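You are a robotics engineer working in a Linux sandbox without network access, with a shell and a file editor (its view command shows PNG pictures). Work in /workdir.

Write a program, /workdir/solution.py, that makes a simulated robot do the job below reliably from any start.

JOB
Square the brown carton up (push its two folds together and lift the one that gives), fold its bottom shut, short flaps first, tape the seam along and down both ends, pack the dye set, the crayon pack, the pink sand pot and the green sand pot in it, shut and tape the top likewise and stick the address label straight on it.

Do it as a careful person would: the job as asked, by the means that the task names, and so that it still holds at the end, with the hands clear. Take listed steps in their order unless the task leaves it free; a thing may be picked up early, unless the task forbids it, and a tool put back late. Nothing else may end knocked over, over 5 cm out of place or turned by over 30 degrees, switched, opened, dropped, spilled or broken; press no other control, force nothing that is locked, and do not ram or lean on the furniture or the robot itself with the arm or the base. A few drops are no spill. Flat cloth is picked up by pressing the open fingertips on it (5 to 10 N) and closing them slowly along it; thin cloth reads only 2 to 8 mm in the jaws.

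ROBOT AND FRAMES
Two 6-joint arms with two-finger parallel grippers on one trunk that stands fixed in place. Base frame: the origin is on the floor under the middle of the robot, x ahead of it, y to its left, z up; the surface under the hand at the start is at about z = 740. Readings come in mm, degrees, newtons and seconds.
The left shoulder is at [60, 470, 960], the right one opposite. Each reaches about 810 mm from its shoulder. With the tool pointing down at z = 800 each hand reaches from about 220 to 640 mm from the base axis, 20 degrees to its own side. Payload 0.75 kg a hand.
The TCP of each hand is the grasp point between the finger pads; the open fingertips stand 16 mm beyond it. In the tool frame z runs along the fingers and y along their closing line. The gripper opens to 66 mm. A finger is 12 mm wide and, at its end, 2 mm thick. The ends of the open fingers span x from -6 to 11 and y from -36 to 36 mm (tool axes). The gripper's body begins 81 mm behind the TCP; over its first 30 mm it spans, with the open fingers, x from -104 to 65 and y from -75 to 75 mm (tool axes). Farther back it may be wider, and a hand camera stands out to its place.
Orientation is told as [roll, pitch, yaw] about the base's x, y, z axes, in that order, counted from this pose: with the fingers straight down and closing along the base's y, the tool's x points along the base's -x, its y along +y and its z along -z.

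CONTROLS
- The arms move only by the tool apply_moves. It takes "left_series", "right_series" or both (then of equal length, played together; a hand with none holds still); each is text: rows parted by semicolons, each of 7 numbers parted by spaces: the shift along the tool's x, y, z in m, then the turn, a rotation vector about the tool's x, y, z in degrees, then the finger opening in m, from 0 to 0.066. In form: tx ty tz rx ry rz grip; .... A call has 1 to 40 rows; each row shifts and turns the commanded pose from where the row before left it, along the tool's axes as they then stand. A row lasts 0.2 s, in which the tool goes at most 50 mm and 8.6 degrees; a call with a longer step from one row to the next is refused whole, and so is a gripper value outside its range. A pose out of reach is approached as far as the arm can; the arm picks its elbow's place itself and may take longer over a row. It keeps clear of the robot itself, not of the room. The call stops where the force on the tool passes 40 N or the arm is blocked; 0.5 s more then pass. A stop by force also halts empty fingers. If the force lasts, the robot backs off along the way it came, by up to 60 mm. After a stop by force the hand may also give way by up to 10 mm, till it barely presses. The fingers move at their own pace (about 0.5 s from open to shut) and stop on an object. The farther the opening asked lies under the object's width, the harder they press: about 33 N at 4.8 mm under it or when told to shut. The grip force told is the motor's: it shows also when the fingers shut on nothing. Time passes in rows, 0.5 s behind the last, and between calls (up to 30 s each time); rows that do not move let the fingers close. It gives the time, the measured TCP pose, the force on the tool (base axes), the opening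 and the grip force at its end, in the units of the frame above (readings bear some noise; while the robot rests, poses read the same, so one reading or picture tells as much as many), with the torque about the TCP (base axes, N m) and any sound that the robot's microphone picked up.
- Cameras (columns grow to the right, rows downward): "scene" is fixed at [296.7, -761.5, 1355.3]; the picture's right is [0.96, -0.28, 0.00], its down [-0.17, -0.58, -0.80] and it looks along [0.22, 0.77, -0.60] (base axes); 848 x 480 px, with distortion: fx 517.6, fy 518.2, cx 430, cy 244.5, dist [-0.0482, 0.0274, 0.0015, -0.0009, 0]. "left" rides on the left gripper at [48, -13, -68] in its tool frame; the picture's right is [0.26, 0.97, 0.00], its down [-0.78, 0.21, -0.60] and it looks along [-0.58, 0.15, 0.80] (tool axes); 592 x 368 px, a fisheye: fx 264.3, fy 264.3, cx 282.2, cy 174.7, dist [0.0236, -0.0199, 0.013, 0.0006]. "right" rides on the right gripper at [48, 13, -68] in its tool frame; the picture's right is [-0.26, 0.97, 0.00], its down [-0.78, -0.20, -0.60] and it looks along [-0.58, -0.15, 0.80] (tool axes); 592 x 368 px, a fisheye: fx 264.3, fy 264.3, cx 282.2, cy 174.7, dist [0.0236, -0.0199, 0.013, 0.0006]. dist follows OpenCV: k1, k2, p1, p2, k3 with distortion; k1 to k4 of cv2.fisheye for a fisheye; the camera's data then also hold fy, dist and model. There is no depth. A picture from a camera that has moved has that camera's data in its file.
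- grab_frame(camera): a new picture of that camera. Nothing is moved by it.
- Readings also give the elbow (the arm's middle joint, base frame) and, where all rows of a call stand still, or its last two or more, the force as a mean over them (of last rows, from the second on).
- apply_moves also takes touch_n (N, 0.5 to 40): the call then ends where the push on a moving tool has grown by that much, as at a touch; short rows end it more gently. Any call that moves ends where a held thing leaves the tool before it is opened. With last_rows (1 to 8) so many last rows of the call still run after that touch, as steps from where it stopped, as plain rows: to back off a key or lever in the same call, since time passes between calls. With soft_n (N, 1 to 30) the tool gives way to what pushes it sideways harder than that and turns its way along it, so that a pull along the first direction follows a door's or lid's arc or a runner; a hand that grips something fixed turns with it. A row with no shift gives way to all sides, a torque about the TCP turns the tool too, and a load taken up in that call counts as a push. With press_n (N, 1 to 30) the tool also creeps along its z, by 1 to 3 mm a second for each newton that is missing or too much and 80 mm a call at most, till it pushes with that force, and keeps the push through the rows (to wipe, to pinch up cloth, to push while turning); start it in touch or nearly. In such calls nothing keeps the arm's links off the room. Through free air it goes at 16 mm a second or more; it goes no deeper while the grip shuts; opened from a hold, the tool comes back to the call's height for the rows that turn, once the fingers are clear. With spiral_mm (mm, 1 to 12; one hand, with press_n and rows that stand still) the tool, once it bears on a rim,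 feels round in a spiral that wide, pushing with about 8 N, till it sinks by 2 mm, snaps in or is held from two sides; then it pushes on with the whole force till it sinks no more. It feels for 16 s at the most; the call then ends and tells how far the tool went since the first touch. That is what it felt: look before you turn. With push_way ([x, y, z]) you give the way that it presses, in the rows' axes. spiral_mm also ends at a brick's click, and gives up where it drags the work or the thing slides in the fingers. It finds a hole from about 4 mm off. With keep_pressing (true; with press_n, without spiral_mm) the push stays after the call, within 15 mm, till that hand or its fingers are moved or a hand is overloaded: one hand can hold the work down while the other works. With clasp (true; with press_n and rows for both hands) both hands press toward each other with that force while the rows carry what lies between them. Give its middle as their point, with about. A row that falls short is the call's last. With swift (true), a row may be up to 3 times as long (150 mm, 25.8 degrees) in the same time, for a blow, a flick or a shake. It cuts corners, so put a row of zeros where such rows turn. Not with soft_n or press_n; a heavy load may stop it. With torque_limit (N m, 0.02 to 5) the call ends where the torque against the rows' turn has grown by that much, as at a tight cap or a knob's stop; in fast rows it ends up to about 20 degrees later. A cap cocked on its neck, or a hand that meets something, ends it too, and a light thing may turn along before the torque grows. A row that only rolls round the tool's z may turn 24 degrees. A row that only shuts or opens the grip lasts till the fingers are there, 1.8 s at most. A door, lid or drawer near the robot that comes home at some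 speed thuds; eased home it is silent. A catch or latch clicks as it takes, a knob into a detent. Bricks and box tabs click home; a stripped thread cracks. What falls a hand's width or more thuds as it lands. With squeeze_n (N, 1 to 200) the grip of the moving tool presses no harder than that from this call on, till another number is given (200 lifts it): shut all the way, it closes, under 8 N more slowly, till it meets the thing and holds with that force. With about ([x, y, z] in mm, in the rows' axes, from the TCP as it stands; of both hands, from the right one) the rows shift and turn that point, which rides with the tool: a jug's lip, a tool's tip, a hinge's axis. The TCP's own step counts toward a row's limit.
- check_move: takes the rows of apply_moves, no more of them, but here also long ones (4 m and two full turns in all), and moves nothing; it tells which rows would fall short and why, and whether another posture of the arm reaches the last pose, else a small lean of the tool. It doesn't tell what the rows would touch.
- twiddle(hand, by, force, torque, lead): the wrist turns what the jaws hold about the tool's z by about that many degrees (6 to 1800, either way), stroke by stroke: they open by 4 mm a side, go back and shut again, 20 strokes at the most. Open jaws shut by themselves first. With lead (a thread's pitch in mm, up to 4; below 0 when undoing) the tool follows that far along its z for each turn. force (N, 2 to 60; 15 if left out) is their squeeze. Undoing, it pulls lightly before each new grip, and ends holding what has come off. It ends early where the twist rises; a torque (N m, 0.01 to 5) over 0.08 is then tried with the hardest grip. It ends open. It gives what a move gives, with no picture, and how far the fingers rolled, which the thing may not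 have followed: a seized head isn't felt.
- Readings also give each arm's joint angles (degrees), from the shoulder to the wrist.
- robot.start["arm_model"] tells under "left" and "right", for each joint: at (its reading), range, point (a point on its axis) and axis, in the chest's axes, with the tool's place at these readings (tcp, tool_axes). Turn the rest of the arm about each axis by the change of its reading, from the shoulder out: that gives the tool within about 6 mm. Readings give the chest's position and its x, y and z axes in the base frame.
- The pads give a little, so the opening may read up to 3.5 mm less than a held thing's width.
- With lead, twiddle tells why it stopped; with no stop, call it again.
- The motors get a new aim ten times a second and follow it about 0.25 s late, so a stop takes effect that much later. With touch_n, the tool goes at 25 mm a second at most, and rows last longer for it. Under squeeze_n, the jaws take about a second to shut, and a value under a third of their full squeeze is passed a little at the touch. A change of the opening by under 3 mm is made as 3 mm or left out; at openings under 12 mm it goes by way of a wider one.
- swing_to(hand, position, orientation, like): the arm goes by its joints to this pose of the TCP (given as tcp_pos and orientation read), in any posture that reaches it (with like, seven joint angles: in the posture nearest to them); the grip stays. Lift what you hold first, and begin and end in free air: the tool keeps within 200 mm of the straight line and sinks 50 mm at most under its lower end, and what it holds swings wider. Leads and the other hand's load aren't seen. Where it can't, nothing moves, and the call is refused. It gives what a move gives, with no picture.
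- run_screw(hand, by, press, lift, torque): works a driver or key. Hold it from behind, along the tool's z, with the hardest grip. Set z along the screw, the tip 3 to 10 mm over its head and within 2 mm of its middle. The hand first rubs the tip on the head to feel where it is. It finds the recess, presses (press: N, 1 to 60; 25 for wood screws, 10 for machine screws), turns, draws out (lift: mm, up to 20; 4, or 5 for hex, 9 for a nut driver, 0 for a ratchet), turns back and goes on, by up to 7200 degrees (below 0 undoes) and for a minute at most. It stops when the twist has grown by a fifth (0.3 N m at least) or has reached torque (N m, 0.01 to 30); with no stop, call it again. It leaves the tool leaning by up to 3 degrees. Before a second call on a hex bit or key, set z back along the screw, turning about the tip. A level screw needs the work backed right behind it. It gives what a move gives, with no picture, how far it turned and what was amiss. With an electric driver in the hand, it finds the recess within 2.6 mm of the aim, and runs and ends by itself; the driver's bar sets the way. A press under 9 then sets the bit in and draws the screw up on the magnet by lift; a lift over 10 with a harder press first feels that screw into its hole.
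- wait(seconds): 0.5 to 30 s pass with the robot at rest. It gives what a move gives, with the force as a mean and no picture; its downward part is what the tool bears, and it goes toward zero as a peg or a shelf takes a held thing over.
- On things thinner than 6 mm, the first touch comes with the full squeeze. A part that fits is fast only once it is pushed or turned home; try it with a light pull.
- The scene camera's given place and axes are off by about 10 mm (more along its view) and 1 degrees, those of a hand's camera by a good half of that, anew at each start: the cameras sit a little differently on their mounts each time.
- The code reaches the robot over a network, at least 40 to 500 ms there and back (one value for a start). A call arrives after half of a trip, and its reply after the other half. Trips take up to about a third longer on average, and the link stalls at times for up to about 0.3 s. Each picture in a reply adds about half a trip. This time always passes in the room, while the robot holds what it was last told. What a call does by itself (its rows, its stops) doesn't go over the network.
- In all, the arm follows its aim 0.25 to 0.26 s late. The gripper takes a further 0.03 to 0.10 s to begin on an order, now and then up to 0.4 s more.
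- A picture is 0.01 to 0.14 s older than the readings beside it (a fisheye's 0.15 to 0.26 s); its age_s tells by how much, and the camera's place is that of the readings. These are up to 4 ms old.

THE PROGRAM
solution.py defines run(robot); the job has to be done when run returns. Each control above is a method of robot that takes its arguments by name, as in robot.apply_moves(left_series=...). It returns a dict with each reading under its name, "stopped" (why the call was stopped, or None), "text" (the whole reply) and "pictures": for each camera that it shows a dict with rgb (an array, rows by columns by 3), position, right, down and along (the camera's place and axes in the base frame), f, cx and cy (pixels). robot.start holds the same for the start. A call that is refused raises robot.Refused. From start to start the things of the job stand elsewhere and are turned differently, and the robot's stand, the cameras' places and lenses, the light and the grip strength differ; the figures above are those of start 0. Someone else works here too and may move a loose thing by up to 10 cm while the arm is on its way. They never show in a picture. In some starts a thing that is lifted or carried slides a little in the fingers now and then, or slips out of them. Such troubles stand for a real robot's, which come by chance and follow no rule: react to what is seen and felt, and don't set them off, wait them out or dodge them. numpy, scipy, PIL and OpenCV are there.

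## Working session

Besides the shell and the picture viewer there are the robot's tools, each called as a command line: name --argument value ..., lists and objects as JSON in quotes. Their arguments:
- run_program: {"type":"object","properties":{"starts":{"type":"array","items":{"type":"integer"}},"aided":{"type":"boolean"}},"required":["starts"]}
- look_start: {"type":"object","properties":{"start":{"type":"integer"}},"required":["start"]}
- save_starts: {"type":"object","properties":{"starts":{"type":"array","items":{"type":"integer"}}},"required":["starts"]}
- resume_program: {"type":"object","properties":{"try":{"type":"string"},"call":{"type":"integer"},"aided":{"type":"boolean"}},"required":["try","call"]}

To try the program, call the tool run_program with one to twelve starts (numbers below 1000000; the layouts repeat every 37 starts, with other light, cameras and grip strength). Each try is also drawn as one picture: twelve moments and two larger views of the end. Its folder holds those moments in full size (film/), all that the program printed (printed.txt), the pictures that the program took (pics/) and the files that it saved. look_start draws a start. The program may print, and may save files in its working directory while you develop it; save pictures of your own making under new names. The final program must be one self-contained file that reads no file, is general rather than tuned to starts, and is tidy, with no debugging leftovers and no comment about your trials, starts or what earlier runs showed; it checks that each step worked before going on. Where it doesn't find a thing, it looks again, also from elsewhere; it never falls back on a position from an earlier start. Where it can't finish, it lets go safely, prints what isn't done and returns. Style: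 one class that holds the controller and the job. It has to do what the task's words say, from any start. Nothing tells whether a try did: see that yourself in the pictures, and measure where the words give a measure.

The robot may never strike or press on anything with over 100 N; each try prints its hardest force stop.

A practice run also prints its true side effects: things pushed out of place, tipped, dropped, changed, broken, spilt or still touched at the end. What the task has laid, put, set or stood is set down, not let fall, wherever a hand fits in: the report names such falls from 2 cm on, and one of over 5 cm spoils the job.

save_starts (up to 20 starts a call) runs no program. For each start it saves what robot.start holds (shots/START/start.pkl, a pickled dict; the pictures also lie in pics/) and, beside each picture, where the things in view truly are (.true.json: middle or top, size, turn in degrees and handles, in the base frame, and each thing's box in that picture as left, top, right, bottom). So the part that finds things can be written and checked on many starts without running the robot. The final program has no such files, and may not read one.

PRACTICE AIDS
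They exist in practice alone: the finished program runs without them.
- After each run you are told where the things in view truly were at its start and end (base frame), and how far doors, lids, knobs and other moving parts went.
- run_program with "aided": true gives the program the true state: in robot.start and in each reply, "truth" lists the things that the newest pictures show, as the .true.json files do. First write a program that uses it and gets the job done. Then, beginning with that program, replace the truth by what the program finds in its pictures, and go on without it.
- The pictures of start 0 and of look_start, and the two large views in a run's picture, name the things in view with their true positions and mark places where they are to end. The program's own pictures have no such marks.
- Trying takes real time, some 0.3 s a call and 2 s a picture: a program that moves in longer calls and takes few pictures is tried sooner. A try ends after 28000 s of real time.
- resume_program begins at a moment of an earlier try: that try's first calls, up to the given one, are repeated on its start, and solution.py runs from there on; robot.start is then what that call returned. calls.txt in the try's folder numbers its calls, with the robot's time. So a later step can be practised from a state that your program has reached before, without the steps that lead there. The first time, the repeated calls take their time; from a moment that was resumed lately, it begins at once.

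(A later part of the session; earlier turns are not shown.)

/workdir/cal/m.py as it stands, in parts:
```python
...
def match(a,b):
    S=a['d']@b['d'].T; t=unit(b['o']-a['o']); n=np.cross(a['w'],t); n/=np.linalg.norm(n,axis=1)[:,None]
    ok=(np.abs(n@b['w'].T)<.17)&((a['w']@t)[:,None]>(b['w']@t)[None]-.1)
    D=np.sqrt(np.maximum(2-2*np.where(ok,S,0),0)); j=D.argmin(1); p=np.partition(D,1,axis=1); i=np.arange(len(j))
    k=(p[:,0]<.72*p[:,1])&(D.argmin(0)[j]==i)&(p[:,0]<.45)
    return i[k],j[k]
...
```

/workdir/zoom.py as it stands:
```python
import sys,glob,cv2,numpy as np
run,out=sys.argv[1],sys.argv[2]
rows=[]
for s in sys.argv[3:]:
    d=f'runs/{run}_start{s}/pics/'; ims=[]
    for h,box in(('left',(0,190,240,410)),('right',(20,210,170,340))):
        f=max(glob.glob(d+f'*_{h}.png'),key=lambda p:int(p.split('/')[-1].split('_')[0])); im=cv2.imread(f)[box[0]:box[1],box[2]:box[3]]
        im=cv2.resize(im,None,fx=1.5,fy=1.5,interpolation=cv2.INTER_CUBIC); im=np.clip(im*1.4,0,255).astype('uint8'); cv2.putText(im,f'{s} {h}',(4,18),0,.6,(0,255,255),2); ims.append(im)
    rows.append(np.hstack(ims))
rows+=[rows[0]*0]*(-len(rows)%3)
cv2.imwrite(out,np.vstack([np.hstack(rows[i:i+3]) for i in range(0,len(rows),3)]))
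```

```bash
cd /workdir && head -c 1500 runs/111_start465/calls.txt; echo; wc -l runs/111_start465/calls.txt; grep -n "rip\|snap" runs/111_start465/calls.txt | cut -c1-200 | head -60; ls runs/111_start465/pics | tail -60 | tr '\n' ' '; cat dev.py off.py | head -120
```

```text
1 0.8 s apply_moves
2 1.7 s swing_to
3 2.6 s swing_to
4 6.0 s apply_moves
5 6.2 s grab_frame
6 6.4 s grab_frame
7 10.5 s apply_moves
8 10.7 s grab_frame
9 11.1 s grab_frame
10 14.0 s apply_moves
11 14.1 s grab_frame
12 14.4 s grab_frame
13 18.8 s apply_moves
14 19.0 s grab_frame
15 19.3 s grab_frame
16 22.7 s apply_moves
17 22.9 s grab_frame
18 23.1 s grab_frame
19 26.2 s apply_moves
20 26.4 s grab_frame
21 26.6 s grab_frame
22 30.9 s apply_moves
23 31.1 s grab_frame
24 31.4 s grab_frame
25 36.6 s apply_moves
26 36.8 s grab_frame
27 37.1 s grab_frame
28 53.7 s apply_moves
29 54.6 s swing_to
30 55.5 s swing_to
31 61.8 s apply_moves
32 62.0 s grab_frame
33 65.5 s apply_moves
34 67.3 s apply_moves
35 69.4 s apply_moves
36 69.6 s grab_frame
37 70.8 s apply_moves
38 75.2 s apply_moves
39 76.7 s apply_moves
40 78.5 s apply_moves
41 79.8 s apply_moves
42 81.8 s apply_moves
43 84.4 s apply_moves
44 88.4 s apply_moves
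45 88.5 s grab_frame
46 92.0 s apply_moves
47 93.8 s apply_moves
48 95.9 s apply_moves
49 96.1 s grab_frame
50 97.3 s apply_moves
51 99.8 s apply_moves
52 101.5 s apply_moves
53 103.4 s apply_moves
54 104.6 s apply_moves
55 106.5 s apply_moves
56 109.4 s apply_moves
57 112.8 s apply_moves
58 113.0 s grab_frame
59 115.5 s apply_moves
60 117.3 s apply_moves
61 119.4 s apply_moves
62 119.6 s grab_frame
63 120.8 s apply_moves
64 124.1 s apply_moves
65 125.6 s apply_moves
66 127.5 s apply_moves
67 128.8 s apply_moves
68 130.7 s apply_moves
69 133.0 s apply_moves
70 138.4 s ap
565 runs/111_start465/calls.txt
360_left.json 360_left.png 361_right.json 361_right.png 364_left.json 364_left.png 368_left.json 368_left.png 378_left.json 378_left.png 382_left.json 382_left.png 392_left.json 392_left.png 396_left.json 396_left.png 405_left.json 405_left.png 410_left.json 410_left.png 424_left.json 424_left.png 425_right.json 425_right.png 474_left.json 474_left.png 475_right.json 475_right.png 482_left.json 482_left.png 483_right.json 483_right.png 490_right.json 490_right.png 498_left.json 498_left.png 527_left.json 527_left.png 528_right.json 528_right.png 537_left.json 537_left.png 538_right.json 538_right.png 546_right.json 546_right.png 553_left.json 553_left.png 584_right.json 584_right.png 587_left.json 587_left.png 588_right.json 588_right.png 591_left.json 591_left.png 617_left.json 617_left.png 618_right.json 618_right.png """dev wrapper round job.Packer: logging, truth, states"""
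import sys,os,pickle,time,traceback,subprocess
sys.path.insert(0,'/workdir')
from job import *
import job
np.set_printoptions(precision=1,suppress=True,linewidth=200)
DRY=bool(os.environ.get('DRY'))
CAL9={'left':vec(1.11,.45,-.46,-2.86,-1.78,.58,2.4,3.07,-.39,.43,-.1,-.06),'right':vec(.39,.48,-.6,-1.98,-.66,2.39,9.97,1.57,-7.78,.44,-.07,.1)}
def cloud(h,st):
    p,R,e,w=forward(h,st['q']); P=np.vstack([fingers(st['grip']),BODY])@R.T+p
    return P,np.vstack([np.linspace(p-130*R[:,2],w,4),np.linspace(w,e,10)])
GP=np.vstack(GUN+[box(-42,135,-58,24,-29,-29)[:6]])-vec(-39,-17,-20)
TMAX=1750; STATES={}; T0=time.time()
def load_state(state):
    if isinstance(state,tuple): return pickle.loads(pickle.load(open(f'/workdir/runs/{state[0]}/states.pkl','rb'))[state[1]])
    return pickle.load(open(f'/workdir/st/{state}.pkl','rb'))
class D(Packer):
    verbose=1
    def __init__(s,robot,state=None):
        if not DRY: sys.stdout=open('log.txt','w',buffering=1)
        s.n=0; s.T={}; s.last=''
        Packer.__init__(s,robot); s.note(robot.start)
        if state: s.__dict__.update(load_state(state)); s.__dict__.pop('verbose',0)
        if isinstance(state,tuple): s.n=state[1]
    def note(s,r):
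        for t in r.get('truth',[]):
            n=t['name']
            if n=='sand pot':
                old=[k for k in s.T if k.startswith('sand pot')]; near=sorted((size(vec(*s.T[k]['centre'])-t['centre']),k) for k in old)
                n=near[0][1] if near and (near[0][0]<30 or len(old)>1) else 'sand pot %d'%len(old)
            s.T[n]=t
    def where(s):
        return next((f'{x.name}:{x.lineno}' for x in traceback.extract_stack()[::-1] if x.name not in('where','call','move','go','fly','plan','check','settle','sight_gun','gun_sits','show','raised','wrapper','look')),'')
    def plan(s,paths,*a,**k):
        S=Packer.plan(s,paths,*a,**k)
        if DRY:
            w=set(); n=len(next(iter(S.values())))
            for i in range(n):
                C={h:cloud(h,S[h][i] if h in S else s.state[h]) for h in HANDS}; d=lambda A,B:np.linalg.norm(A[:,None]-B[None],axis=2).min()
                g=min(d(C['left'][0],C['right'][0])-8,d(C['left'][0],C['right'][1])-40,d(C['left'][1],C['right'][0])-40,d(C['left'][1],C['right'][1])-75)
                if g<15: w.add('HANDS NEAR %d'%(g//10*10))
                for h in S:
                    q=S[h][i]['q']; wr=forward(h,q)[3]
                    if q[2]<BENT-6: w.add(h+' STRETCHED')
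                    if spare(q)<2: w.add(h+' LIMIT')
                    if abs(q[4])<10 and not (len(a)>2 and a[2] is not None): w.add(h+' SINGULAR')
                    if gap(C[h][0],[DECK])<15 or (wr[0]<212 and wr[2]<880): w.add(h+' DECK')
                    if C[h][0][20:,2].min()<745: w.add(h+' TABLE')
                    if h=='right' and s.lever[h].any() and not s.where().startswith(('take_gun','set_down','leave_gun')):
                        P=S[h][i]['p']+GP@(S[h][i]['R']@GUN_AXES).T
                        if P[:,2].min()<TABLE+22: w.add('GUN LOW %d'%((P[:,2].min()-TABLE)//5*5))
                        if gap(P,s.others())<30: w.add('GUN NEAR THING')
            if hasattr(s,'W'): s.W|={x+'@'+s.where().split(':')[0] for x in w}
            elif w or os.environ.get('Q'): print('  ',s.where(),n,*sorted(w),*[np.round(S[h][-1]['q']).astype(int) for h in S])
        return S
    def check(s,good,trouble):
        if not DRY: Packer.check(s,good,trouble)
    def call(s,name,**kw):
        r=Packer.call(s,name,**kw); s.n+=1; s.note(r)
        if DRY: return r
        if s.reply['time_s']>TMAX: raise TimeoutError('time cap')
        STATES[s.n]=pickle.dumps({**{k:v for k,v in s.__dict__.items() if k not in('robot','views','reply')},'reply':{k:v for k,v in s.reply.items() if k not in('pictures','truth')}})
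        if name in('apply_moves','wait'):
            if s.verbose or r['stopped']:
                print(f"[{s.n}|{s.reply['time_s']:.0f}] {s.where()}",*[s.show(h) for h in HANDS if h+'_series' in kw],(r['stopped'] or '')[:130]+s.roller(),r.get('heard',''),end=''); c=s.cartons(); print('' if c==s.last else ' | '+c); s.last=c
            x={k:r[k] for k in r if not k.startswith(('left','right','chest','stopped in')) and k not in('stopped','text','time_s','truth','pictures','stops so far','heard')}
            if x and name!='wait': print('     ',str(x)[:160])
        return r
    def show(s,h):
        p,R=s.pose(h); i=lambda v:','.join('%.0f'%x for x in v); return f"{h[0]} {i(p)} e {i(p-s.want(h))} g{s.opening(h):.0f} F{size(s.force(h)):.0f}"
    def cartons(s):
        o=[f"{''.join(w[0] for w in k.split()[2:])}{t['now']:.0f}" for k,t in s.T.items() if k.startswith('brown carton ') and 'now' in t and abs(t['now'])>3.5 and k[13:] not in('back wall','right wall')]
        t=s.T.get('brown carton')
        if not t or 'brown carton back wall' not in s.T: return ''
        return '%.0f,%.0f,%.0f y%.0f t%.0f '%(*(vec(*t['centre'])+s.T['brown carton back wall']['centre'])/2,t['yaw'],t['tilt'])+' '.join(sorted(o))
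    def save(s,name):
        if DRY: return
        pickle.dump({k:v for k,v in s.__dict__.items() if k not in('robot','views')},open(f'/workdir/st/{name}.pkl','wb')); print('SAVED',name,'call',s.n,os.getcwd())
    def pic(s,cam): return s.call('grab_frame',camera=cam)['pictures'][cam]
    def take_stock(s):
        if DRY:
            s.things,s.edges=pickle.load(open(f'/workdir/lay/{s.robot.arg}.pkl','rb')); s.things['tape gun']['lie']=FLAT; label,s.flat=s.things['label'],s.things.pop('flat carton')
            s.things['feeder']=block(label['p']+26*heading(label['yaw']+90),label['yaw'],(120,118,74)); return
        s.verbose=0; Packer.take_stock(s); s.verbose=1; pickle.dump(({**s.things,'flat carton':s.flat},s.edges),open('lay.pkl','wb')); print('EDGES',s.edges,'ERR',s.error)
    def choose_station(s):
        z=Packer.choose_station(s); s.zones=z; print('STATION',s.station,s.aside,s.landing); return z
    def choose_place(s,o):
        p=Packer.choose_place(s,o); f=s.flat; s.place=dict(p); print('PLACE',vec(*f['p'][:2],f['yaw']),'->',vec(*p['p'][:2],p['yaw'])); return p
    def park(s,n,z):
        a=s.things[n]['p']; s.zones=z; Packer.park(s,n,z); print('PARKED',n,a[:2],s.things[n]['p'][:2])
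    def go_on(s,first=0,last=99):
        for i,(n,f) in enumerate(s.steps()):
            if first<=i<=last:
                if not DRY: print('STEP',i,n,'call',s.n,'wall %.0f cpu %.0f'%(time.time()-T0,time.process_time()))
                f()
        s.let_go()
        if not DRY: print('END call',s.n)
    def tfind(s,name):
        if name=='flat carton':
            t=s.T['brown carton']; return block(vec(*t['centre'][:2],TABLE)+75*heading(t['yaw']),t['yaw'],SIZES[name])
        t=s.T[{'tape gun':'red tape gun','pink sand pot':'sand pot 0','green sand pot':'sand pot 1','label':'address label'}.get(name,name)]
        b=block(vec(*t['centre'][:2],TABLE),t['yaw'],SIZES[name])
        return b
    def find_carton(s,form,angle=0,hands=HANDS):
        if DRY:
            rg=np.random.default_rng(s.n+int(os.environ.get('SEED',0))*1000); J=float(os.environ.get('JIT',0))
            jit=J*rg.uniform(-1,1,4)*{'lying':(5,5,2,2),'standing':(22,22,14,4),'bottom':(12,12,8,0),'top':(12,12,8,0),'open':(12,12,5,0)}[form]
            s.fit=lambda v,c,sh,g,st:(vec(*g)+(jit if len(g)==4 else 0),1,1); s.look=lambda h:None
            return Packer.find_carton(s,form,angle,hands)
        g=(*s.middle[:2],s.yaw); a=Packer.find_carton(s,form,angle,hands); t=s.T['brown carton']; b=vec(*s.T['brown carton back wall']['centre']); yaw=s.yaw+wrap(t['yaw']-s.yaw,180)
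        c=vec(*t['centre']) if form=='lying' else b-76.75*heading(yaw+90) if form=='standing' else (b+t['centre'])/2
        s.gauge=(s.middle-c)*(1,1,0); print('   CARTON',form,'guess',vec(*g),'seen',vec(*s.middle[:2],s.yaw,a),'err',vec(*(s.middle-c)[:2],s.yaw-yaw),'share %.2f'%s.share,s.cartons())
        if form=='open': print('   GOODS',*[f"{k} {(vec(*g['centre'])-c)@heading(s.yaw):.0f},{(vec(*g['centre'])-c)@s.f:.0f},{g['centre'][2]-740:.0f} y{wrap(g['yaw']-s.yaw-90,180):.0f} t{g.get('tilt',0):.0f};" for k,g in s.T.items() if k.startswith(('sand pot','dye set','crayon pack')) and 'yaw' in g])
        return a
    def fit(s,*a):
        r=Packer.fit(s,*a); s.share=r[1]; s.best=r[0]; s.fits=getattr(s,'fits',[])[-4:]+['%d/%.2f'%(r[2]/100,r[1])]
        if a[1]=='white' and not a[3][0]: print('   LABEL ON',r)
        return r
    def locate(s,views,name,*a):
        if DRY: return s.things.setdefault(name,s.gun_home)
```

```bash
cd /workdir; sed -n 120,200p dev.py | cut -c1-260; ls runs/*/log.txt | awk -F/ '{print $2}' | tr '\n' ' '; grep -n "TAPE\b\|^ROLLER\|^GUN" src/b_geom.py
```

```text
        if DRY: return s.things.setdefault(name,s.gun_home)
        b=Packer.locate(s,views,name,*a)
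        if b is None: print('   NOT SEEN',name,'%.2f'%s.share); return b
        try: t=min((s.tfind(n) for n in ([name] if 'pot' not in name else list(GOODS)[:2])),key=lambda t:size(t['p']-b['p'])); e=vec(*(b['p']-t['p'])[:2],0 if 'pot' in name else wrap(b['yaw']-t['yaw'],180))
        except KeyError: e=None
        print('   SEEN',name,vec(*b['p'][:2],b['yaw']),'err',e,*((b['lie'],'tilt',s.T.get('red tape gun',{}).get('tilt'),*s.fits) if name=='tape gun' and not a else ('%.2f'%s.share,))); return b
    def look(s,h):
        if DRY: return None
        v=Packer.look(s,h)
        if s.verbose: pickle.dump((v,s.T,{k:x for k,x in s.__dict__.items() if k in('error','things','state','middle','yaw','lever','grey','edges')},s.where(),s.pose('right')),open(f"{s.n:03d}_{h}.pkl",'wb'))
        return v
    def sight_gun(s):
        if DRY: s.lever['right']=GUN_AXES@(ROLLER+float(os.environ.get('JIT',0))*np.random.default_rng(s.n).choice([-13,23])*Z); return
        try: Packer.sight_gun(s)
        finally: print('   LEVER',GUN_AXES.T@s.lever['right'],'%.2f'%s.share,s.roller())
    def check_grip(s,h,n,t):
        if DRY: return
        s.check(s.holds(h),"not in the fingers")
        try: Packer.check_grip(s,h,n,t)
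        finally: print('   GRIP',n,s.best,'%.2f'%s.share)
    def holds(s,h): return s.state[h]['grip']==0 if DRY else Packer.holds(s,h)
    def attempt(s,f):
        try: f()
        except RuntimeError as t:
            if DRY and 'room for' not in str(t) and 'no hand' not in str(t): raise
            s.trouble=str(t); print('TROUBLE',s.n,str(t)[:100],[f"{x.name}:{x.lineno}" for x in traceback.extract_tb(t.__traceback__) if x.name not in('attempt','<lambda>','move','go','fly','check','halt','persist')][-2:])
            if not DRY: s.pic('scene')
            return False
        return True
    def roller(s):
        if DRY or 'red tape gun' not in s.T or not s.lever['right'].any(): return ''
        G,R=s.gunpose(GUN_AXES); r=G+R@vec(141,-50,0); p,T=s.pose('right'); t=s.T['brown carton']; a=heading(s.yaw+wrap(t['yaw']-s.yaw,180))
        d=r-(vec(*t['centre'])+s.T['brown carton back wall']['centre'])/2-49.75*Z
        return ' roller %.0f,%.0f,%.0f RO %.0f,%.0f,%.0f'%(d@a,d@np.cross(Z,a),d[2],*GUN_AXES.T@T.T@(r-p))
    def gunpose(s,Rtg):
        from scipy.optimize import least_squares
        t=s.T['red tape gun']; G=vec(*t['centre']); hd=vec(*t['handles'][0])-G; R0=s.pose('right')[1]@Rtg
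        def f(x):
            R=turn(x)@R0; return np.r_[R@vec(-93.4,-17,0)-hd,np.degrees(np.arccos(np.clip(R[2,2],-1,1)))-t['tilt'],np.hypot(*R[:2,0])*wrap(bearing(R[:,0])-t['yaw'])]
        return G,turn(least_squares(f,np.zeros(3)+.01).x)@R0
def guard(f,robot):
    if DRY: return f(robot)
    try: f(robot)
    except Exception as e:
        print('FAIL',repr(e),[f"{x.name}:{x.lineno}" for x in traceback.extract_tb(e.__traceback__)][1:6]); robot.grab_frame(camera='scene')
    pickle.dump(STATES,open('states.pkl','wb'))
006_start9 007_start9 008_start9 009_start9 010_start9 011_start2 011_start9 012_start9 013_start9 014_start9 015_start9 016_start9 017_start9 018_start9 019_start9 020_start9 021_start9 022_start9 023_start9 024_start9 025_start9 026_start9 027_start9 028_start9 029_start9 030_start9 031_start9 032_start9 033_start9 034_start9 035_start9 036_start9 037_start9 038_start9 039_start9 040_start9 041_start9 042_start9 043_start9 044_start9 045_start9 046_start9 047_start9 048_start9 049_start9 050_start9 051_start9 052_start9 053_start9 054_start9 055_start9 056_start1 056_start2 056_start9 057_start9 058_start9 059_start9 060_start9 061_start9 062_start21 062_start9 063_start9 064_start9 065_start9 066_start9 067_start9 068_start9 069_start9 070_start9 071_start9 072_start9 073_start9 074_start9 075_start9 076_start9 077_start0 077_start1 077_start10 077_start11 077_start2 077_start3 077_start4 077_start5 077_start6 077_start7 077_start8 077_start9 078_start10 078_start2 078_start9 079_start0 079_start1 079_start6 079_start7 079_start8 079_start9 080_start0 080_start1 080_start6 080_start7 080_start8 080_start9 081_start0 081_start1 081_start7 081_start8 081_start9 082_start0 082_start1 082_start6 082_start7 082_start8 082_start9 083_start11 083_start12 083_start17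 083_start20 083_start26 083_start3 083_start33 083_start34 083_start4 083_start6 083_start7 083_start9 084_start15 084_start7 084_start9 085_start0 085_start12 085_start15 085_start17 085_start20 085_start22 085_start3 085_start46 085_start52 085_start6 085_start7 085_start9 086_start1 086_start10 086_start13 086_start17 086_start2 086_start20 086_start46 086_start48 086_start5 086_start52 086_start8 086_start9 087_start13 087_start14 087_start16 087_start18 087_start19 087_start2 087_start21 087_start23 087_start24 087_start25 087_start27 087_start28 089_start29 089_start30 089_start31 089_start32 089_start35 089_start36 089_start43 089_start57 089_start74 089_start77 089_start85 089_start89 090_start29 092_start255 092_start260 092_start261 092_start262 092_start264 092_start265 092_start267 092_start268 092_start269 092_start272 092_start273 092_start283 093_start261 094_start260 095_start261 096_start261 097_start261 100_start326 101_start319 104_start345 105_start333 110_start418 191:GUN_AXES = lean(X, 37).T                                                       # of the held tape gun, in the tool's axes
192:ROLLER = vec(180, -33, 20)                                                     # from the fingertips, in the gun's axes
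193:TAPE = [drum(0, 0, 12.5, -24, 24), drum(-108, 58, 50, -24, 24),                # on the gun, from its roller
195:GUN = [drum(32.5, 8.5, 50.5, -24, 23), box(-153, -20, -26, -7.5, -15, 15),     # roll, handle and loose tape, from its middle
197:GUN_BACK = [np.maximum(drum(40, 10, 42, -24, -16), (0, 24, -99)),               # what its plate leaves to be seen
200:GUN_LIES = FLAT, (-90, -20.5, 49), (-90, 48, 85), (90, -7, 45), (180, 0, 28)
```

```bash
cd /workdir && f=$(grep -l "dab:" runs/*/log.txt | tail -1); echo $f; grep -n "tape_half\|dab:\|GUN" $f | head -50 | cut -c1-220
```

```text
runs/110_start418/log.txt
76:[92|830] tape_half:1181 r 398,-430,818 e -0,1,-2 g22 F7  roller 198,5,-51 RO 182,-27,43  | 344,-53,864 y102 t90 bbf90 fbf90 lbf91 lw87 rbf94
77:[93|836] tape_half:1181 r 435,-413,1013 e 1,2,-5 g22 F8  roller 192,-28,50 RO 181,-35,47 
79:[95|839] tape_half:1185 l 330,27,916 e -2,2,0 g65 F25 r 426,-366,922 e 1,2,-2 g22 F2  roller 138,-6,-27 RO 180,-34,50 
80:[96|840] tape_half:1188 r 425,-367,921 e -1,1,-3 g22 F10  roller 138,-10,-29 RO 180,-34,52 
81:[97|842] tape_half:1188 r 426,-369,923 e 0,-1,-1 g22 F10  roller 142,-10,-30 RO 180,-33,51 
82:[98|843] dab:1162 r 424,-360,924 e 0,-2,0 g22 F11  roller 133,-7,-26 RO 180,-35,50 
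83:[99|844] dab:1162 r 422,-354,924 e -1,1,-0 g22 F11  roller 126,-10,-28 RO 180,-34,51 
84:[100|845] dab:1162 r 423,-354,924 e -0,-2,-0 g22 F11  roller 126,-8,-28 RO 180,-33,51 
85:[101|846] dab:1162 r 423,-354,923 e 1,-5,-0 g22 F12  roller 126,-7,-26 RO 180,-34,52 rip
86:[102|848] tape_half:1190 l 331,27,916 e -2,2,0 g65 F25 r 427,-375,1008 e 1,-3,-0 g22 F9  roller 155,-7,30 RO 180,-34,50 
87:[103|853] tape_half:1191 r 406,-262,1132 e 2,-11,5 g22 F9  roller 136,-4,50 RO 178,-35,51 
88:[104|855] tape_half:1193 r 400,-229,1113 e 2,-8,7 g22 F1  roller 103,-3,32 RO 177,-34,51 
89:[105|856] tape_half:1194 r 399,-222,1105 e 1,-1,-2 g22 F9  roller 99,-8,23 RO 177,-35,52 
90:[106|857] dab:1162 r 400,-221,1099 e 1,-0,-0 g22 F1  roller 97,-7,18 RO 176,-36,52 
91:[107|858] dab:1162 r 400,-222,1095 e 1,-1,-0 g22 F3  roller 99,-7,12 RO 178,-35,52 
92:[108|859] dab:1162 r 399,-221,1092 e 1,-1,-0 g22 F3  roller 96,-7,12 RO 176,-36,53 rip
93:[109|861] tape_half:1198 r 398,-192,1094 e 2,-2,1 g22 F4  roller 68,-2,12 RO 177,-37,53 rip
94:[110|863] tape_half:1198 r 398,-198,1074 e 1,-2,1 g22 F5  roller 39,-2,12 RO 177,-39,53 rip
95:[111|864] tape_half:1198 r 394,-171,1073 e 2,-3,-0 g22 F6  roller 11,-0,12 RO 176,-39,52 rip
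96:[112|866] tape_half:1198 r 388,-141,1073 e 2,-2,0 g22 F6  roller -19,-1,12 RO 176,-39,54 rip
97:[113|868] tape_half:1205 r 383,-144,1110 e -1,-3,-0 g22 F8  roller -17,-5,48 RO 177,-38,52 
98:[114|871] tape_half:1206 r 403,-221,1023 e 4,-1,4 g22 F5  roller -7,5,62 RO 182,-34,46 
99:[115|874] tape_half:1207 r 441,-427,1029 e 4,1,-7 g22 F7  roller 203,3,67 RO 182,-38,40 snap
```

```bash
cd /workdir && cat > tl.py <<'E'
import glob,re
for f in sorted(glob.glob('runs/08[5-9]*/log.txt')+glob.glob('runs/09*/log.txt')+glob.glob('runs/1*/log.txt')):
    L=open(f).read().split('\n'); cur=None; out=[]
    for l in L:
        if 'LEVER' in l: cur=[]; out.append(cur)
        m=re.match(r'\[(\d+)\|\d+\] (tape_half|dab):\d+.* roller (-?\d+),(-?\d+),(-?\d+) RO \S+ ?(\w*)',l)
        if m and cur is not None: cur.append((m[2],int(m[1]),int(m[3]),int(m[4]),int(m[5]),m[6]))
    for c in out:
        rips=[x for x in c if x[5]]
        print(f.split('/')[1],*['%s%d:%d,%d,%d%s'%(x[0][0],x[1],x[2],x[3],x[4],'' if x[5]=='rip' else '['+x[5]+']') for x in rips[:3]], 'snaps',[x[1] for x in rips if 'snap' in x[5]])
E
python3 tl.py | cut -c1-130
```

```text
085_start0 d195:129,-2,-28 d203:105,-2,14 t205:77,1,14 snaps [211]
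085_start0 d349:128,-9,-30 d356:103,-9,13 t357:75,-6,14 snaps [363]
085_start0 d547:127,5,-26 d554:106,3,13 t555:77,8,13 snaps [561]
085_start0 d607:127,7,-29 d613:99,3,12 t614:70,7,11 snaps [620]
085_start12 d325:127,-6,-35 snaps []
085_start12 d384:127,-3,-30 d391:114,-8,13 t394:82,-2,13 snaps [400]
085_start12 snaps []
085_start12 d478:128,-4,-30 snaps []
085_start12 d536:128,-4,-28 snaps []
085_start12 d592:128,-4,-31 d601:109,-6,12 t603:76,-2,12 snaps [609]
085_start12 d772:126,1,-29 d783:121,1,5 t784:127,5,-8 snaps []
085_start12 snaps []
085_start12 snaps []
085_start12 snaps []
085_start12 snaps []
085_start12 snaps []
085_start12 snaps []
085_start12 d1032:127,-2,-30 d1044:110,1,11 t1045:76,1,12 snaps [1052]
085_start15 snaps []
085_start15 snaps []
085_start15 snaps []
085_start15 snaps []
085_start15 snaps []
085_start15 snaps []
085_start15 snaps []
085_start15 d446:127,1,-21 d459:111,5,11 t460:80,6,11 snaps [466]
085_start15 snaps []
085_start15 d547:126,-8,-25 d557:122,-8,4 t559:127,1,-9 snaps []
085_start15 d603:127,0,-27 d610:111,-7,12 t612:82,0,12 snaps [618]
085_start17 snaps []
085_start17 snaps []
085_start17 snaps []
085_start17 d403:127,2,-27 d410:106,6,12 t411:77,5,12 snaps [417]
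085_start17 snaps []
085_start17 d490:126,-5,-25 d498:106,-6,13 t499:79,0,12 snaps [505]
085_start20 snaps []
085_start20 snaps []
085_start22 d200:126,-2,-30 d208:107,0,12 t210:76,5,13 snaps [216]
085_start22 d262:126,-10,-30 d270:106,-11,13 t271:77,-7,12 snaps [277]
085_start22 snaps []
085_start22 snaps []
085_start22 snaps []
085_start22 snaps []
085_start22 snaps []
085_start22 snaps []
085_start22 snaps []
085_start22 snaps []
085_start3 d231:126,-5,-30 d240:106,-7,13 t241:77,-5,13 snaps [247]
085_start3 d288:127,-1,-29 d294:107,-3,12 t295:78,-1,12 snaps [301]
085_start3 d458:126,2,-26 d467:110,-2,10 t468:77,-2,13 snaps [474]
085_start3 d582:126,1,-29 d589:101,-3,12 t590:75,-1,13 snaps [596]
085_start7 d175:126,-1,-35 d182:97,-5,12 t183:69,-3,12 snaps [189]
085_start7 d230:128,-4,-31 d236:107,-6,12 t238:77,-2,12 snaps [244]
085_start7 d415:126,3,-30 d423:110,2,12 t424:76,-5,13 snaps [430]
085_start7 d469:127,4,-27 d475:98,-1,13 t476:68,4,13 snaps [482]
085_start9 snaps []
085_start9 snaps []
085_start9 snaps []
085_start9 snaps []
085_start9 snaps []
085_start9 snaps []
086_start1 d201:126,-4,-24 d208:95,-4,12 t210:66,1,13 snaps [216]
086_start1 d258:128,-4,-24 d264:96,-8,13 t265:67,-8,14 snaps []
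086_start1 d309:127,-4,-23 d315:97,-1,13 t316:67,-1,13 snaps [322]
086_start1 d485:126,1,-27 d492:92,3,13 t493:62,6,13 snaps [499]
086_start1 d539:126,-2,-21 d545:96,-1,12 t546:66,0,13 snaps [552]
086_start10 d201:128,-1,-36 d206:103,1,12 t207:72,5,12 snaps [213]
086_start10 d253:127,-3,-26 d261:93,-5,12 t262:62,1,13 snaps [269]
086_start10 d423:126,6,-31 d429:95,4,13 t430:65,10,13 snaps [436]
086_start10 d476:127,1,-29 d484:98,0,12 t485:72,5,12 snaps [491]
086_start17 d214:126,-6,-29 d221:105,-5,12 t222:75,0,12 snaps [228]
086_start17 d267:126,-3,-31 d272:92,-5,12[snap] t273:68,2,12 snaps [272, 279]
086_start17 d433:127,-2,-25 d439:103,-2,14 t440:76,4,12 snaps [446]
086_start17 d485:127,7,-27 d491:98,2,12 t492:74,6,12 snaps [498]
086_start2 d226:126,-5,-29 d234:104,-3,13 t235:76,1,12 snaps [241]
086_start2 d285:127,-6,-30 d294:100,-6,13 t295:73,-4,13 snaps [301]
086_start2 d452:127,-2,-27 d458:96,2,12 t459:64,9,12 snaps [465]
086_start5 d240:126,2,-31 d247:97,3,12 t248:67,6,11 snaps [254]
086_start5 d293:126,4,-28 d299:92,1,12 t300:61,2,12 snaps [306]
086_start5 d460:126,0,-31 d466:100,1,12 t467:70,5,12 snaps [473]
086_start5 t509:127,0,-21 t510:127,-2,-17 snaps []
086_start5 d551:127,3,-28 d556:93,1,13 t557:62,6,12 snaps [563]
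086_start8 snaps []
086_start8 t244:126,0,-30 d250:127,0,-43 t254:79,-4,12[snap] snaps [254, 264]
086_start8 d305:126,-3,-31 d310:92,-3,12[snap] t311:66,2,12 snaps [310, 317]
086_start8 d498:128,10,-32 d505:92,5,13[snap] t506:65,9,12 snaps [505, 512]
086_start8 d550:127,1,-29 d557:101,-1,11 t558:70,4,12 snaps [564]
086_start9 d176:127,-2,-36 d183:100,-2,12 t184:73,5,12 snaps [190]
086_start9 d231:128,2,-35 d237:99,3,13 t238:72,6,12 snaps [244]
086_start9 d429:126,4,-29 d435:98,5,12 t436:71,9,12 snaps [442]
086_start9 d481:127,4,-32 d489:99,-1,12 t490:71,5,12 snaps [496]
087_start13 d250:126,-2,-27 d256:97,0,12 t257:69,3,12 snaps [263]
087_start13 d302:127,-4,-32 d307:97,-5,12 t308:69,0,12 snaps [314]
087_start14 d219:127,1,-30 d226:98,-3,12 t227:68,0,12 snaps [233]
087_start14 d272:127,1,-34 d280:97,-3,12 t281:70,1,12 snaps [288]
087_start14 d443:127,-2,-31 d450:101,-2,12 t451:71,2,13 snaps [457]
087_start14 d499:126,1,-32 d505:101,4,12 t506:73,6,13 snaps [512]
087_start16 d183:127,4,-35 d188:100,5,12 t189:73,9,11 snaps [195]
087_start16 d233:127,1,-35 d240:104,4,12 t241:75,4,12 snaps [247]
087_start16 d446:127,1,-25 d452:96,-5,12 t453:68,-1,11 snaps [459]
087_start16 d502:127,3,-28 d508:108,4,11 t509:80,6,12 snaps [515]
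087_start18 d265:127,-1,-26 d271:97,-1,11 t272:66,2,12 snaps [278]
087_start18 d318:126,-6,-27 d325:88,-7,12[snap] t326:61,-4,12 snaps [325, 332]
087_start18 d492:128,1,-26 d499:89,1,12 t500:58,0,12 snaps [506]
087_start18 d546:127,1,-30 d553:90,1,12 t554:59,4,12 snaps [560]
087_start19 d226:127,4,-36 d233:103,6,12 t234:74,5,12 snaps [240]
087_start19 d282:127,-8,-32 d289:103,-3,12 t290:73,1,12 snaps [296]
087_start19 d451:127,1,-33 d458:99,-5,11 t459:69,1,12 snaps [465]
087_start19 d506:127,4,-30 d512:101,2,12 t513:72,9,12 snaps [519]
087_start2 d269:126,3,-30 d275:99,1,13 t276:72,4,12 snaps [282]
087_start2 d323:127,0,-31 d330:98,-4,12 t331:71,1,13 snaps [338]
087_start2 d503:127,0,-27 d511:98,-2,12 t512:67,2,12 snaps [518]
087_start2 d559:127,1,-32 d567:93,1,12 t568:64,3,11 snaps [574]
087_start21 d231:127,4,-34 d238:91,-2,13 t239:63,1,12 snaps [245]
087_start21 d286:127,-2,-39 d291:92,-2,11[snap] t292:65,2,11 snaps [291, 298]
087_start21 d461:127,-7,-27 d468:104,1,12 t469:77,5,11 snaps [475]
087_start21 d517:126,2,-29 t521:107,6,16 d529:86,7,11 snaps [536]
087_start23 d215:126,3,-27 d221:92,-2,12 t222:64,1,12 snaps [228]
087_start23 d269:127,-3,-20 d276:94,-1,11 t277:60,-2,13 snaps [283]
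087_start23 d440:126,9,-17 d448:98,0,12 t449:68,4,11 snaps [455]
087_start23 d534:126,12,-27 d540:83,3,11[snap] t541:54,8,11 snaps [540, 547]
087_start24 d204:127,1,-29 d211:99,1,12 t212:71,4,12 snaps [219]
087_start24 d258:126,-1,-23 d264:92,-3,12 t265:63,-4,12 snaps [273]
087_start24 d436:127,-5,-27 d442:101,-5,12 t443:71,-7,12 snaps [449]
087_start24 d490:127,2,-28 d497:98,0,12 t498:67,-1,13 snaps [504]
087_start25 d248:127,-2,-33 d256:101,0,12 t257:72,2,12 snaps [263]
087_start25 d304:126,2,-36 d310:101,2,12 t311:71,2,13 snaps [317]
087_start25 d510:128,-5,-35 d516:102,-1,13 t517:71,1,12 snaps [523]
087_start25 d566:127,-5,-30 d572:104,1,12 t573:73,1,12 snaps [579]
087_start27 d196:126,1,-34 d202:101,0,11 t203:74,7,12 snaps [209]
087_start27 d248:126,-2,-27 d257:93,-8,11 t258:66,-2,12 snaps [264]
087_start27 d427:128,5,-30 d433:96,2,12 t434:66,7,12 snaps [440]
087_start27 d480:127,7,-29 d485:99,3,12 t486:72,9,12 snaps [492]
087_start28 d216:127,-1,-27 d223:98,-5,12 t224:69,-2,12 snaps [233]
087_start28 d273:126,-3,-31 d280:91,-6,12[snap] t281:66,-4,12 snaps [280, 287]
087_start28 d450:127,4,-27 d456:83,-2,11[snap] t457:54,2,11 snaps [456, 463]
087_start28 snaps []
087_start28 d548:127,1,-34 d554:92,-3,13 t555:64,3,12 snaps [561]
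089_start30 d251:128,10,-29 d257:93,-1,12 t258:61,1,12 snaps [265]
089_start30 d306:126,-2,-23 d312:93,-8,12 t313:65,-7,12 snaps [321]
089_start30 d475:127,0,-24 d481:93,-3,12 t482:63,-3,12 snaps [488]
089_start30 d531:127,-2,-28 d538:98,-6,12 t539:65,-3,13 snaps [545]
089_start32 d256:127,2,-23 d264:89,-1,12 t265:64,3,12 snaps [271]
089_start32 d311:127,1,-34 d316:93,-1,12 t317:68,-2,13 snaps [323]
089_start32 d483:127,2,-29 d490:96,-1,12 t491:68,5,11 snaps [497]
089_start32 d537:127,6,-32 d544:92,2,13 t545:65,9,12 snaps [551]
089_start35 d212:127,1,-27 d219:99,4,12 t220:68,6,13 snaps [226]
089_start35 d272:126,-6,-26 d280:102,-1,12 t281:76,1,12 snaps [287]
089_start35 d484:127,-2,-25 d492:103,-2,12 t493:74,2,12 snaps [499]
089_start35 d542:127,-1,-26 d551:105,-2,12 t553:76,4,12 snaps [559]
089_start36 d222:127,3,-32 d228:102,0,11 t229:71,5,12 snaps [235]
089_start36 d278:127,-2,-34 d284:100,-4,12 t285:72,-1,12 snaps [291]
089_start36 d450:127,1,-30 d456:101,2,12 t457:71,4,11 snaps [463]
089_start36 d503:127,-2,-31 d509:102,-4,11 t510:72,1,13 snaps [516]
089_start43 d204:127,4,-32 d209:93,3,12 t210:67,9,11 snaps [216]
089_start43 d257:127,2,-30 d262:96,1,12 t263:67,5,12 snaps [269]
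089_start43 d425:127,4,-32 d431:97,1,12 t432:71,7,12 snaps [438]
089_start43 d478:127,-2,-33 d484:100,0,11 t485:71,5,12 snaps [491]
089_start57 d196:126,1,-36 d202:92,-1,12 t203:62,-1,12 snaps [209]
089_start57 d251:127,-1,-27 d257:100,-3,12 t258:72,2,12 snaps [264]
089_start57 d429:128,4,-28 d434:96,2,11 t435:66,7,12 snaps [441]
089_start57 d482:126,7,-29 d488:93,10,12 t489:65,8,12 snaps [495]
089_start74 d207:127,3,-31 d213:94,-1,12 t214:66,2,11 snaps [220]
089_start74 d260:126,-4,-26 d265:89,-2,11 t266:60,1,12 snaps [272]
089_start74 d460:127,9,-29 d466:89,4,12[snap] t467:62,9,11 snaps [466, 473]
089_start74 d571:127,3,-32 d577:94,-1,12 t578:65,5,12 snaps [584]
089_start77 d220:127,4,-32 d226:101,0,12 t227:72,6,12 snaps [233]
089_start77 d273:126,-6,-32 d278:98,-6,12 t279:67,-1,12 snaps [285]
089_start77 d446:127,-4,-31 d453:97,-5,12 t454:69,-1,12 snaps [460]
089_start77 d560:127,-2,-30 d566:96,-1,11 t567:67,3,13 snaps [573]
089_start85 snaps []
089_start85 d284:126,2,-22 d291:94,3,12 t292:66,3,12 snaps [298]
089_start85 d338:126,0,-25 d344:97,-4,12 t345:69,1,12 snaps [351]
089_start85 d530:127,5,-27 d536:87,4,11[snap] t537:55,4,12 snaps [536, 543]
089_start85 d584:127,3,-31 d591:94,0,12 t592:66,4,13 snaps [598]
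089_start89 d214:127,3,-27 d220:99,1,13 t221:73,6,12 snaps [227]
089_start89 d271:126,-4,-27 d277:102,-3,12 t278:77,2,12 snaps [284]
089_start89 d448:127,-5,-22 d454:101,-5,12 t455:74,2,11 snaps [461]
089_start89 d503:126,5,-31 d510:93,2,12 t511:65,5,12 snaps [517]
092_start255 d220:126,-7,-29 d227:104,-7,12 t229:74,-4,12 snaps [235]
092_start255 d279:126,-7,-31 d285:103,-8,11 t286:74,-3,12 snaps [292]
092_start255 d454:128,-7,-30 d460:108,-3,12 t461:75,3,13 snaps [467]
092_start255 d510:127,3,-29 d515:95,-1,13 t516:68,1,12 snaps [522]
092_start260 d221:126,-4,-34 d226:91,2,12 t227:62,2,11 snaps [233]
092_start260 d275:127,-2,-29 d282:96,-3,12 t283:69,-2,12 snaps [289]
092_start260 d452:127,-1,-27 d460:103,4,12 t461:74,4,12 snaps [467]
092_start260 d507:127,6,-28 d514:95,0,13 t515:66,6,13 snaps [521]
092_start261 d380:127,0,-30 d386:95,2,12 t387:67,7,12 snaps [393]
092_start261 d433:126,-3,-34 d439:104,2,12 t441:71,3,12 snaps [448]
092_start261 d612:128,-4,-29 d621:104,-4,12 t623:74,5,12 snaps [630]
092_start261 d673:127,0,-30 d681:103,2,12 t682:74,6,12 snaps [688]
092_start262 d218:127,7,-23 d223:89,2,12 t224:62,8,12 snaps [230]
092_start262 d270:127,-3,-31 d277:99,-3,12 t278:69,-1,13 snaps [284]
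092_start262 d509:128,2,-31 d515:98,2,12 t516:68,7,12 snaps [522]
092_start262 d675:127,0,-26 d680:91,-2,13 t681:64,1,12 snaps [687]
092_start264 d225:127,2,-30 d233:98,-1,12 t234:68,2,12 snaps [240]
092_start264 d283:127,1,-26 d290:92,-3,11 t291:64,-1,11 snaps [297]
092_start264 d459:128,6,-28 d466:98,1,12 t467:68,7,11 snaps [473]
092_start264 d518:126,0,-27 d523:103,-4,12 t524:74,1,12 snaps [530]
092_start265 d207:126,9,-27 d213:95,6,12 t214:67,12,12 snaps [220]
092_start265 d262:126,0,-29 d270:92,1,12 t271:63,4,12 snaps [277]
092_start265 d441:128,3,-31 d446:99,-1,11 t447:68,5,12 snaps [453]
092_start265 d493:127,4,-33 d500:93,3,11 t501:66,8,11 snaps [507]
092_start267 d214:127,2,-35 d221:96,0,12 t222:68,4,13 snaps [228]
092_start267 d271:126,-1,-27 d277:91,-2,12 t278:60,1,12 snaps [284]
092_start267 d446:127,-1,-32 d452:94,-5,12 t453:68,0,12 snaps [459]
092_start267 d500:127,5,-31 d506:97,5,11 t507:72,9,12 snaps [513]
092_start268 d219:127,-5,-24 d225:93,1,12 t226:69,5,12 snaps [232]
092_start268 d274:126,-4,-23 d280:96,-6,12 t281:69,-1,12 snaps [287]
092_start268 d468:127,3,-29 d476:98,0,12 t477:71,5,12 snaps [483]
092_start268 d529:127,1,-28 d535:100,1,11 t536:74,5,12 snaps [542]
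092_start269 d222:127,2,-33 d228:96,2,12 t229:69,6,11 snaps [235]
092_start269 d275:126,-1,-33 d283:98,0,12 t284:71,1,12 snaps [290]
092_start269 d443:128,3,-29 d448:92,3,11[snap] t449:60,3,12 snaps [448, 455]
092_start269 d496:126,3,-30 d502:96,5,13 t503:68,9,12 snaps [509]
092_start272 d192:126,-2,-35 d198:100,-4,12 t199:70,1,13 snaps [205]
092_start272 d246:127,-1,-34 d251:99,-9,13 t252:72,-7,13 snaps [258]
092_start272 d455:127,-1,-33 d459:86,7,11[snap] t460:49,5,12 snaps [459, 466]
092_start272 d507:127,3,-29 d513:99,5,11 t514:72,6,12 snaps [520]
092_start273 d213:127,6,-24 d219:96,4,11 t221:67,6,11 snaps [227]
092_start273 d271:126,-3,-29 d278:100,-3,13 t279:71,1,12 snaps [285]
092_start273 d440:127,-2,-27 d446:100,-4,12 t447:70,-2,12 snaps [453]
092_start273 d496:126,3,-27 d503:96,2,12 t504:68,5,13 snaps [510]
092_start283 d230:126,-2,-23 d238:102,-2,12 t239:71,-1,12 snaps [245]
092_start283 d344:126,-6,-30 d350:107,-3,12 t351:76,-6,12 snaps [358]
092_start283 d512:127,-3,-23 d518:96,-8,13 t519:67,-1,11 snaps [525]
092_start283 d569:127,0,-32 d576:103,2,11 t577:73,4,12 snaps [583]
110_start418 d101:126,-7,-26 d108:96,-7,12 t109:68,-2,12 snaps [115]
```

```bash
cd /workdir && python3 zoom.py 092 v/z2.png $(ls -d runs/092_start* | sed 's/.*start//'); python3 zoom.py 089 v/z3.png $(ls -d runs/089_start* | sed 's/.*start//'); ls runs/092_start255 | head -80 | tr '\n' ' '
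```

```text
032_left.pkl 036_left.pkl 045_left.pkl 049_left.pkl 058_left.pkl 062_left.pkl 071_left.pkl 075_left.pkl 084_left.pkl 085_right.pkl 093_left.pkl 094_right.pkl 102_left.pkl 103_right.pkl 119_left.pkl 120_right.pkl 130_left.pkl 131_right.pkl 191_left.pkl 192_right.pkl 199_left.pkl 200_right.pkl 207_right.pkl 214_left.pkl 249_left.pkl 250_right.pkl 259_left.pkl 260_right.pkl 266_right.pkl 273_left.pkl 306_left.pkl 307_right.pkl 320_left.pkl 321_right.pkl 324_left.pkl 328_left.pkl 337_left.pkl 341_left.pkl 350_left.pkl 354_left.pkl 363_left.pkl 367_left.pkl 381_left.pkl 382_right.pkl 428_left.pkl 429_right.pkl 436_left.pkl 437_right.pkl 443_right.pkl 450_left.pkl 481_left.pkl 482_right.pkl 491_left.pkl 492_right.pkl 499_right.pkl 506_left.pkl 533_right.pkl 536_left.pkl 537_right.pkl 540_right.pkl 567_left.pkl 568_right.pkl calls.txt film.png lay.pkl log.txt printed.txt solution.py states.pkl Traceback (most recent call last):
  File "/workdir/zoom.py", line 7, in <module>
    f=max(glob.glob(d+f'*_{h}.png'),key=lambda p:int(p.split('/')[-1].split('_')[0])); im=cv2.imread(f)[box[0]:box[1],box[2]:box[3]]
ValueError: max() iterable argument is empty
Traceback (most recent call last):
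  File "/workdir/zoom.py", line 7, in <module>
    f=max(glob.glob(d+f'*_{h}.png'),key=lambda p:int(p.split('/')[-1].split('_')[0])); im=cv2.imread(f)[box[0]:box[1],box[2]:box[3]]
ValueError: max() iterable argument is empty
```

View /workdir/v/z2.png

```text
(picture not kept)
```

View /workdir/v/z3.png

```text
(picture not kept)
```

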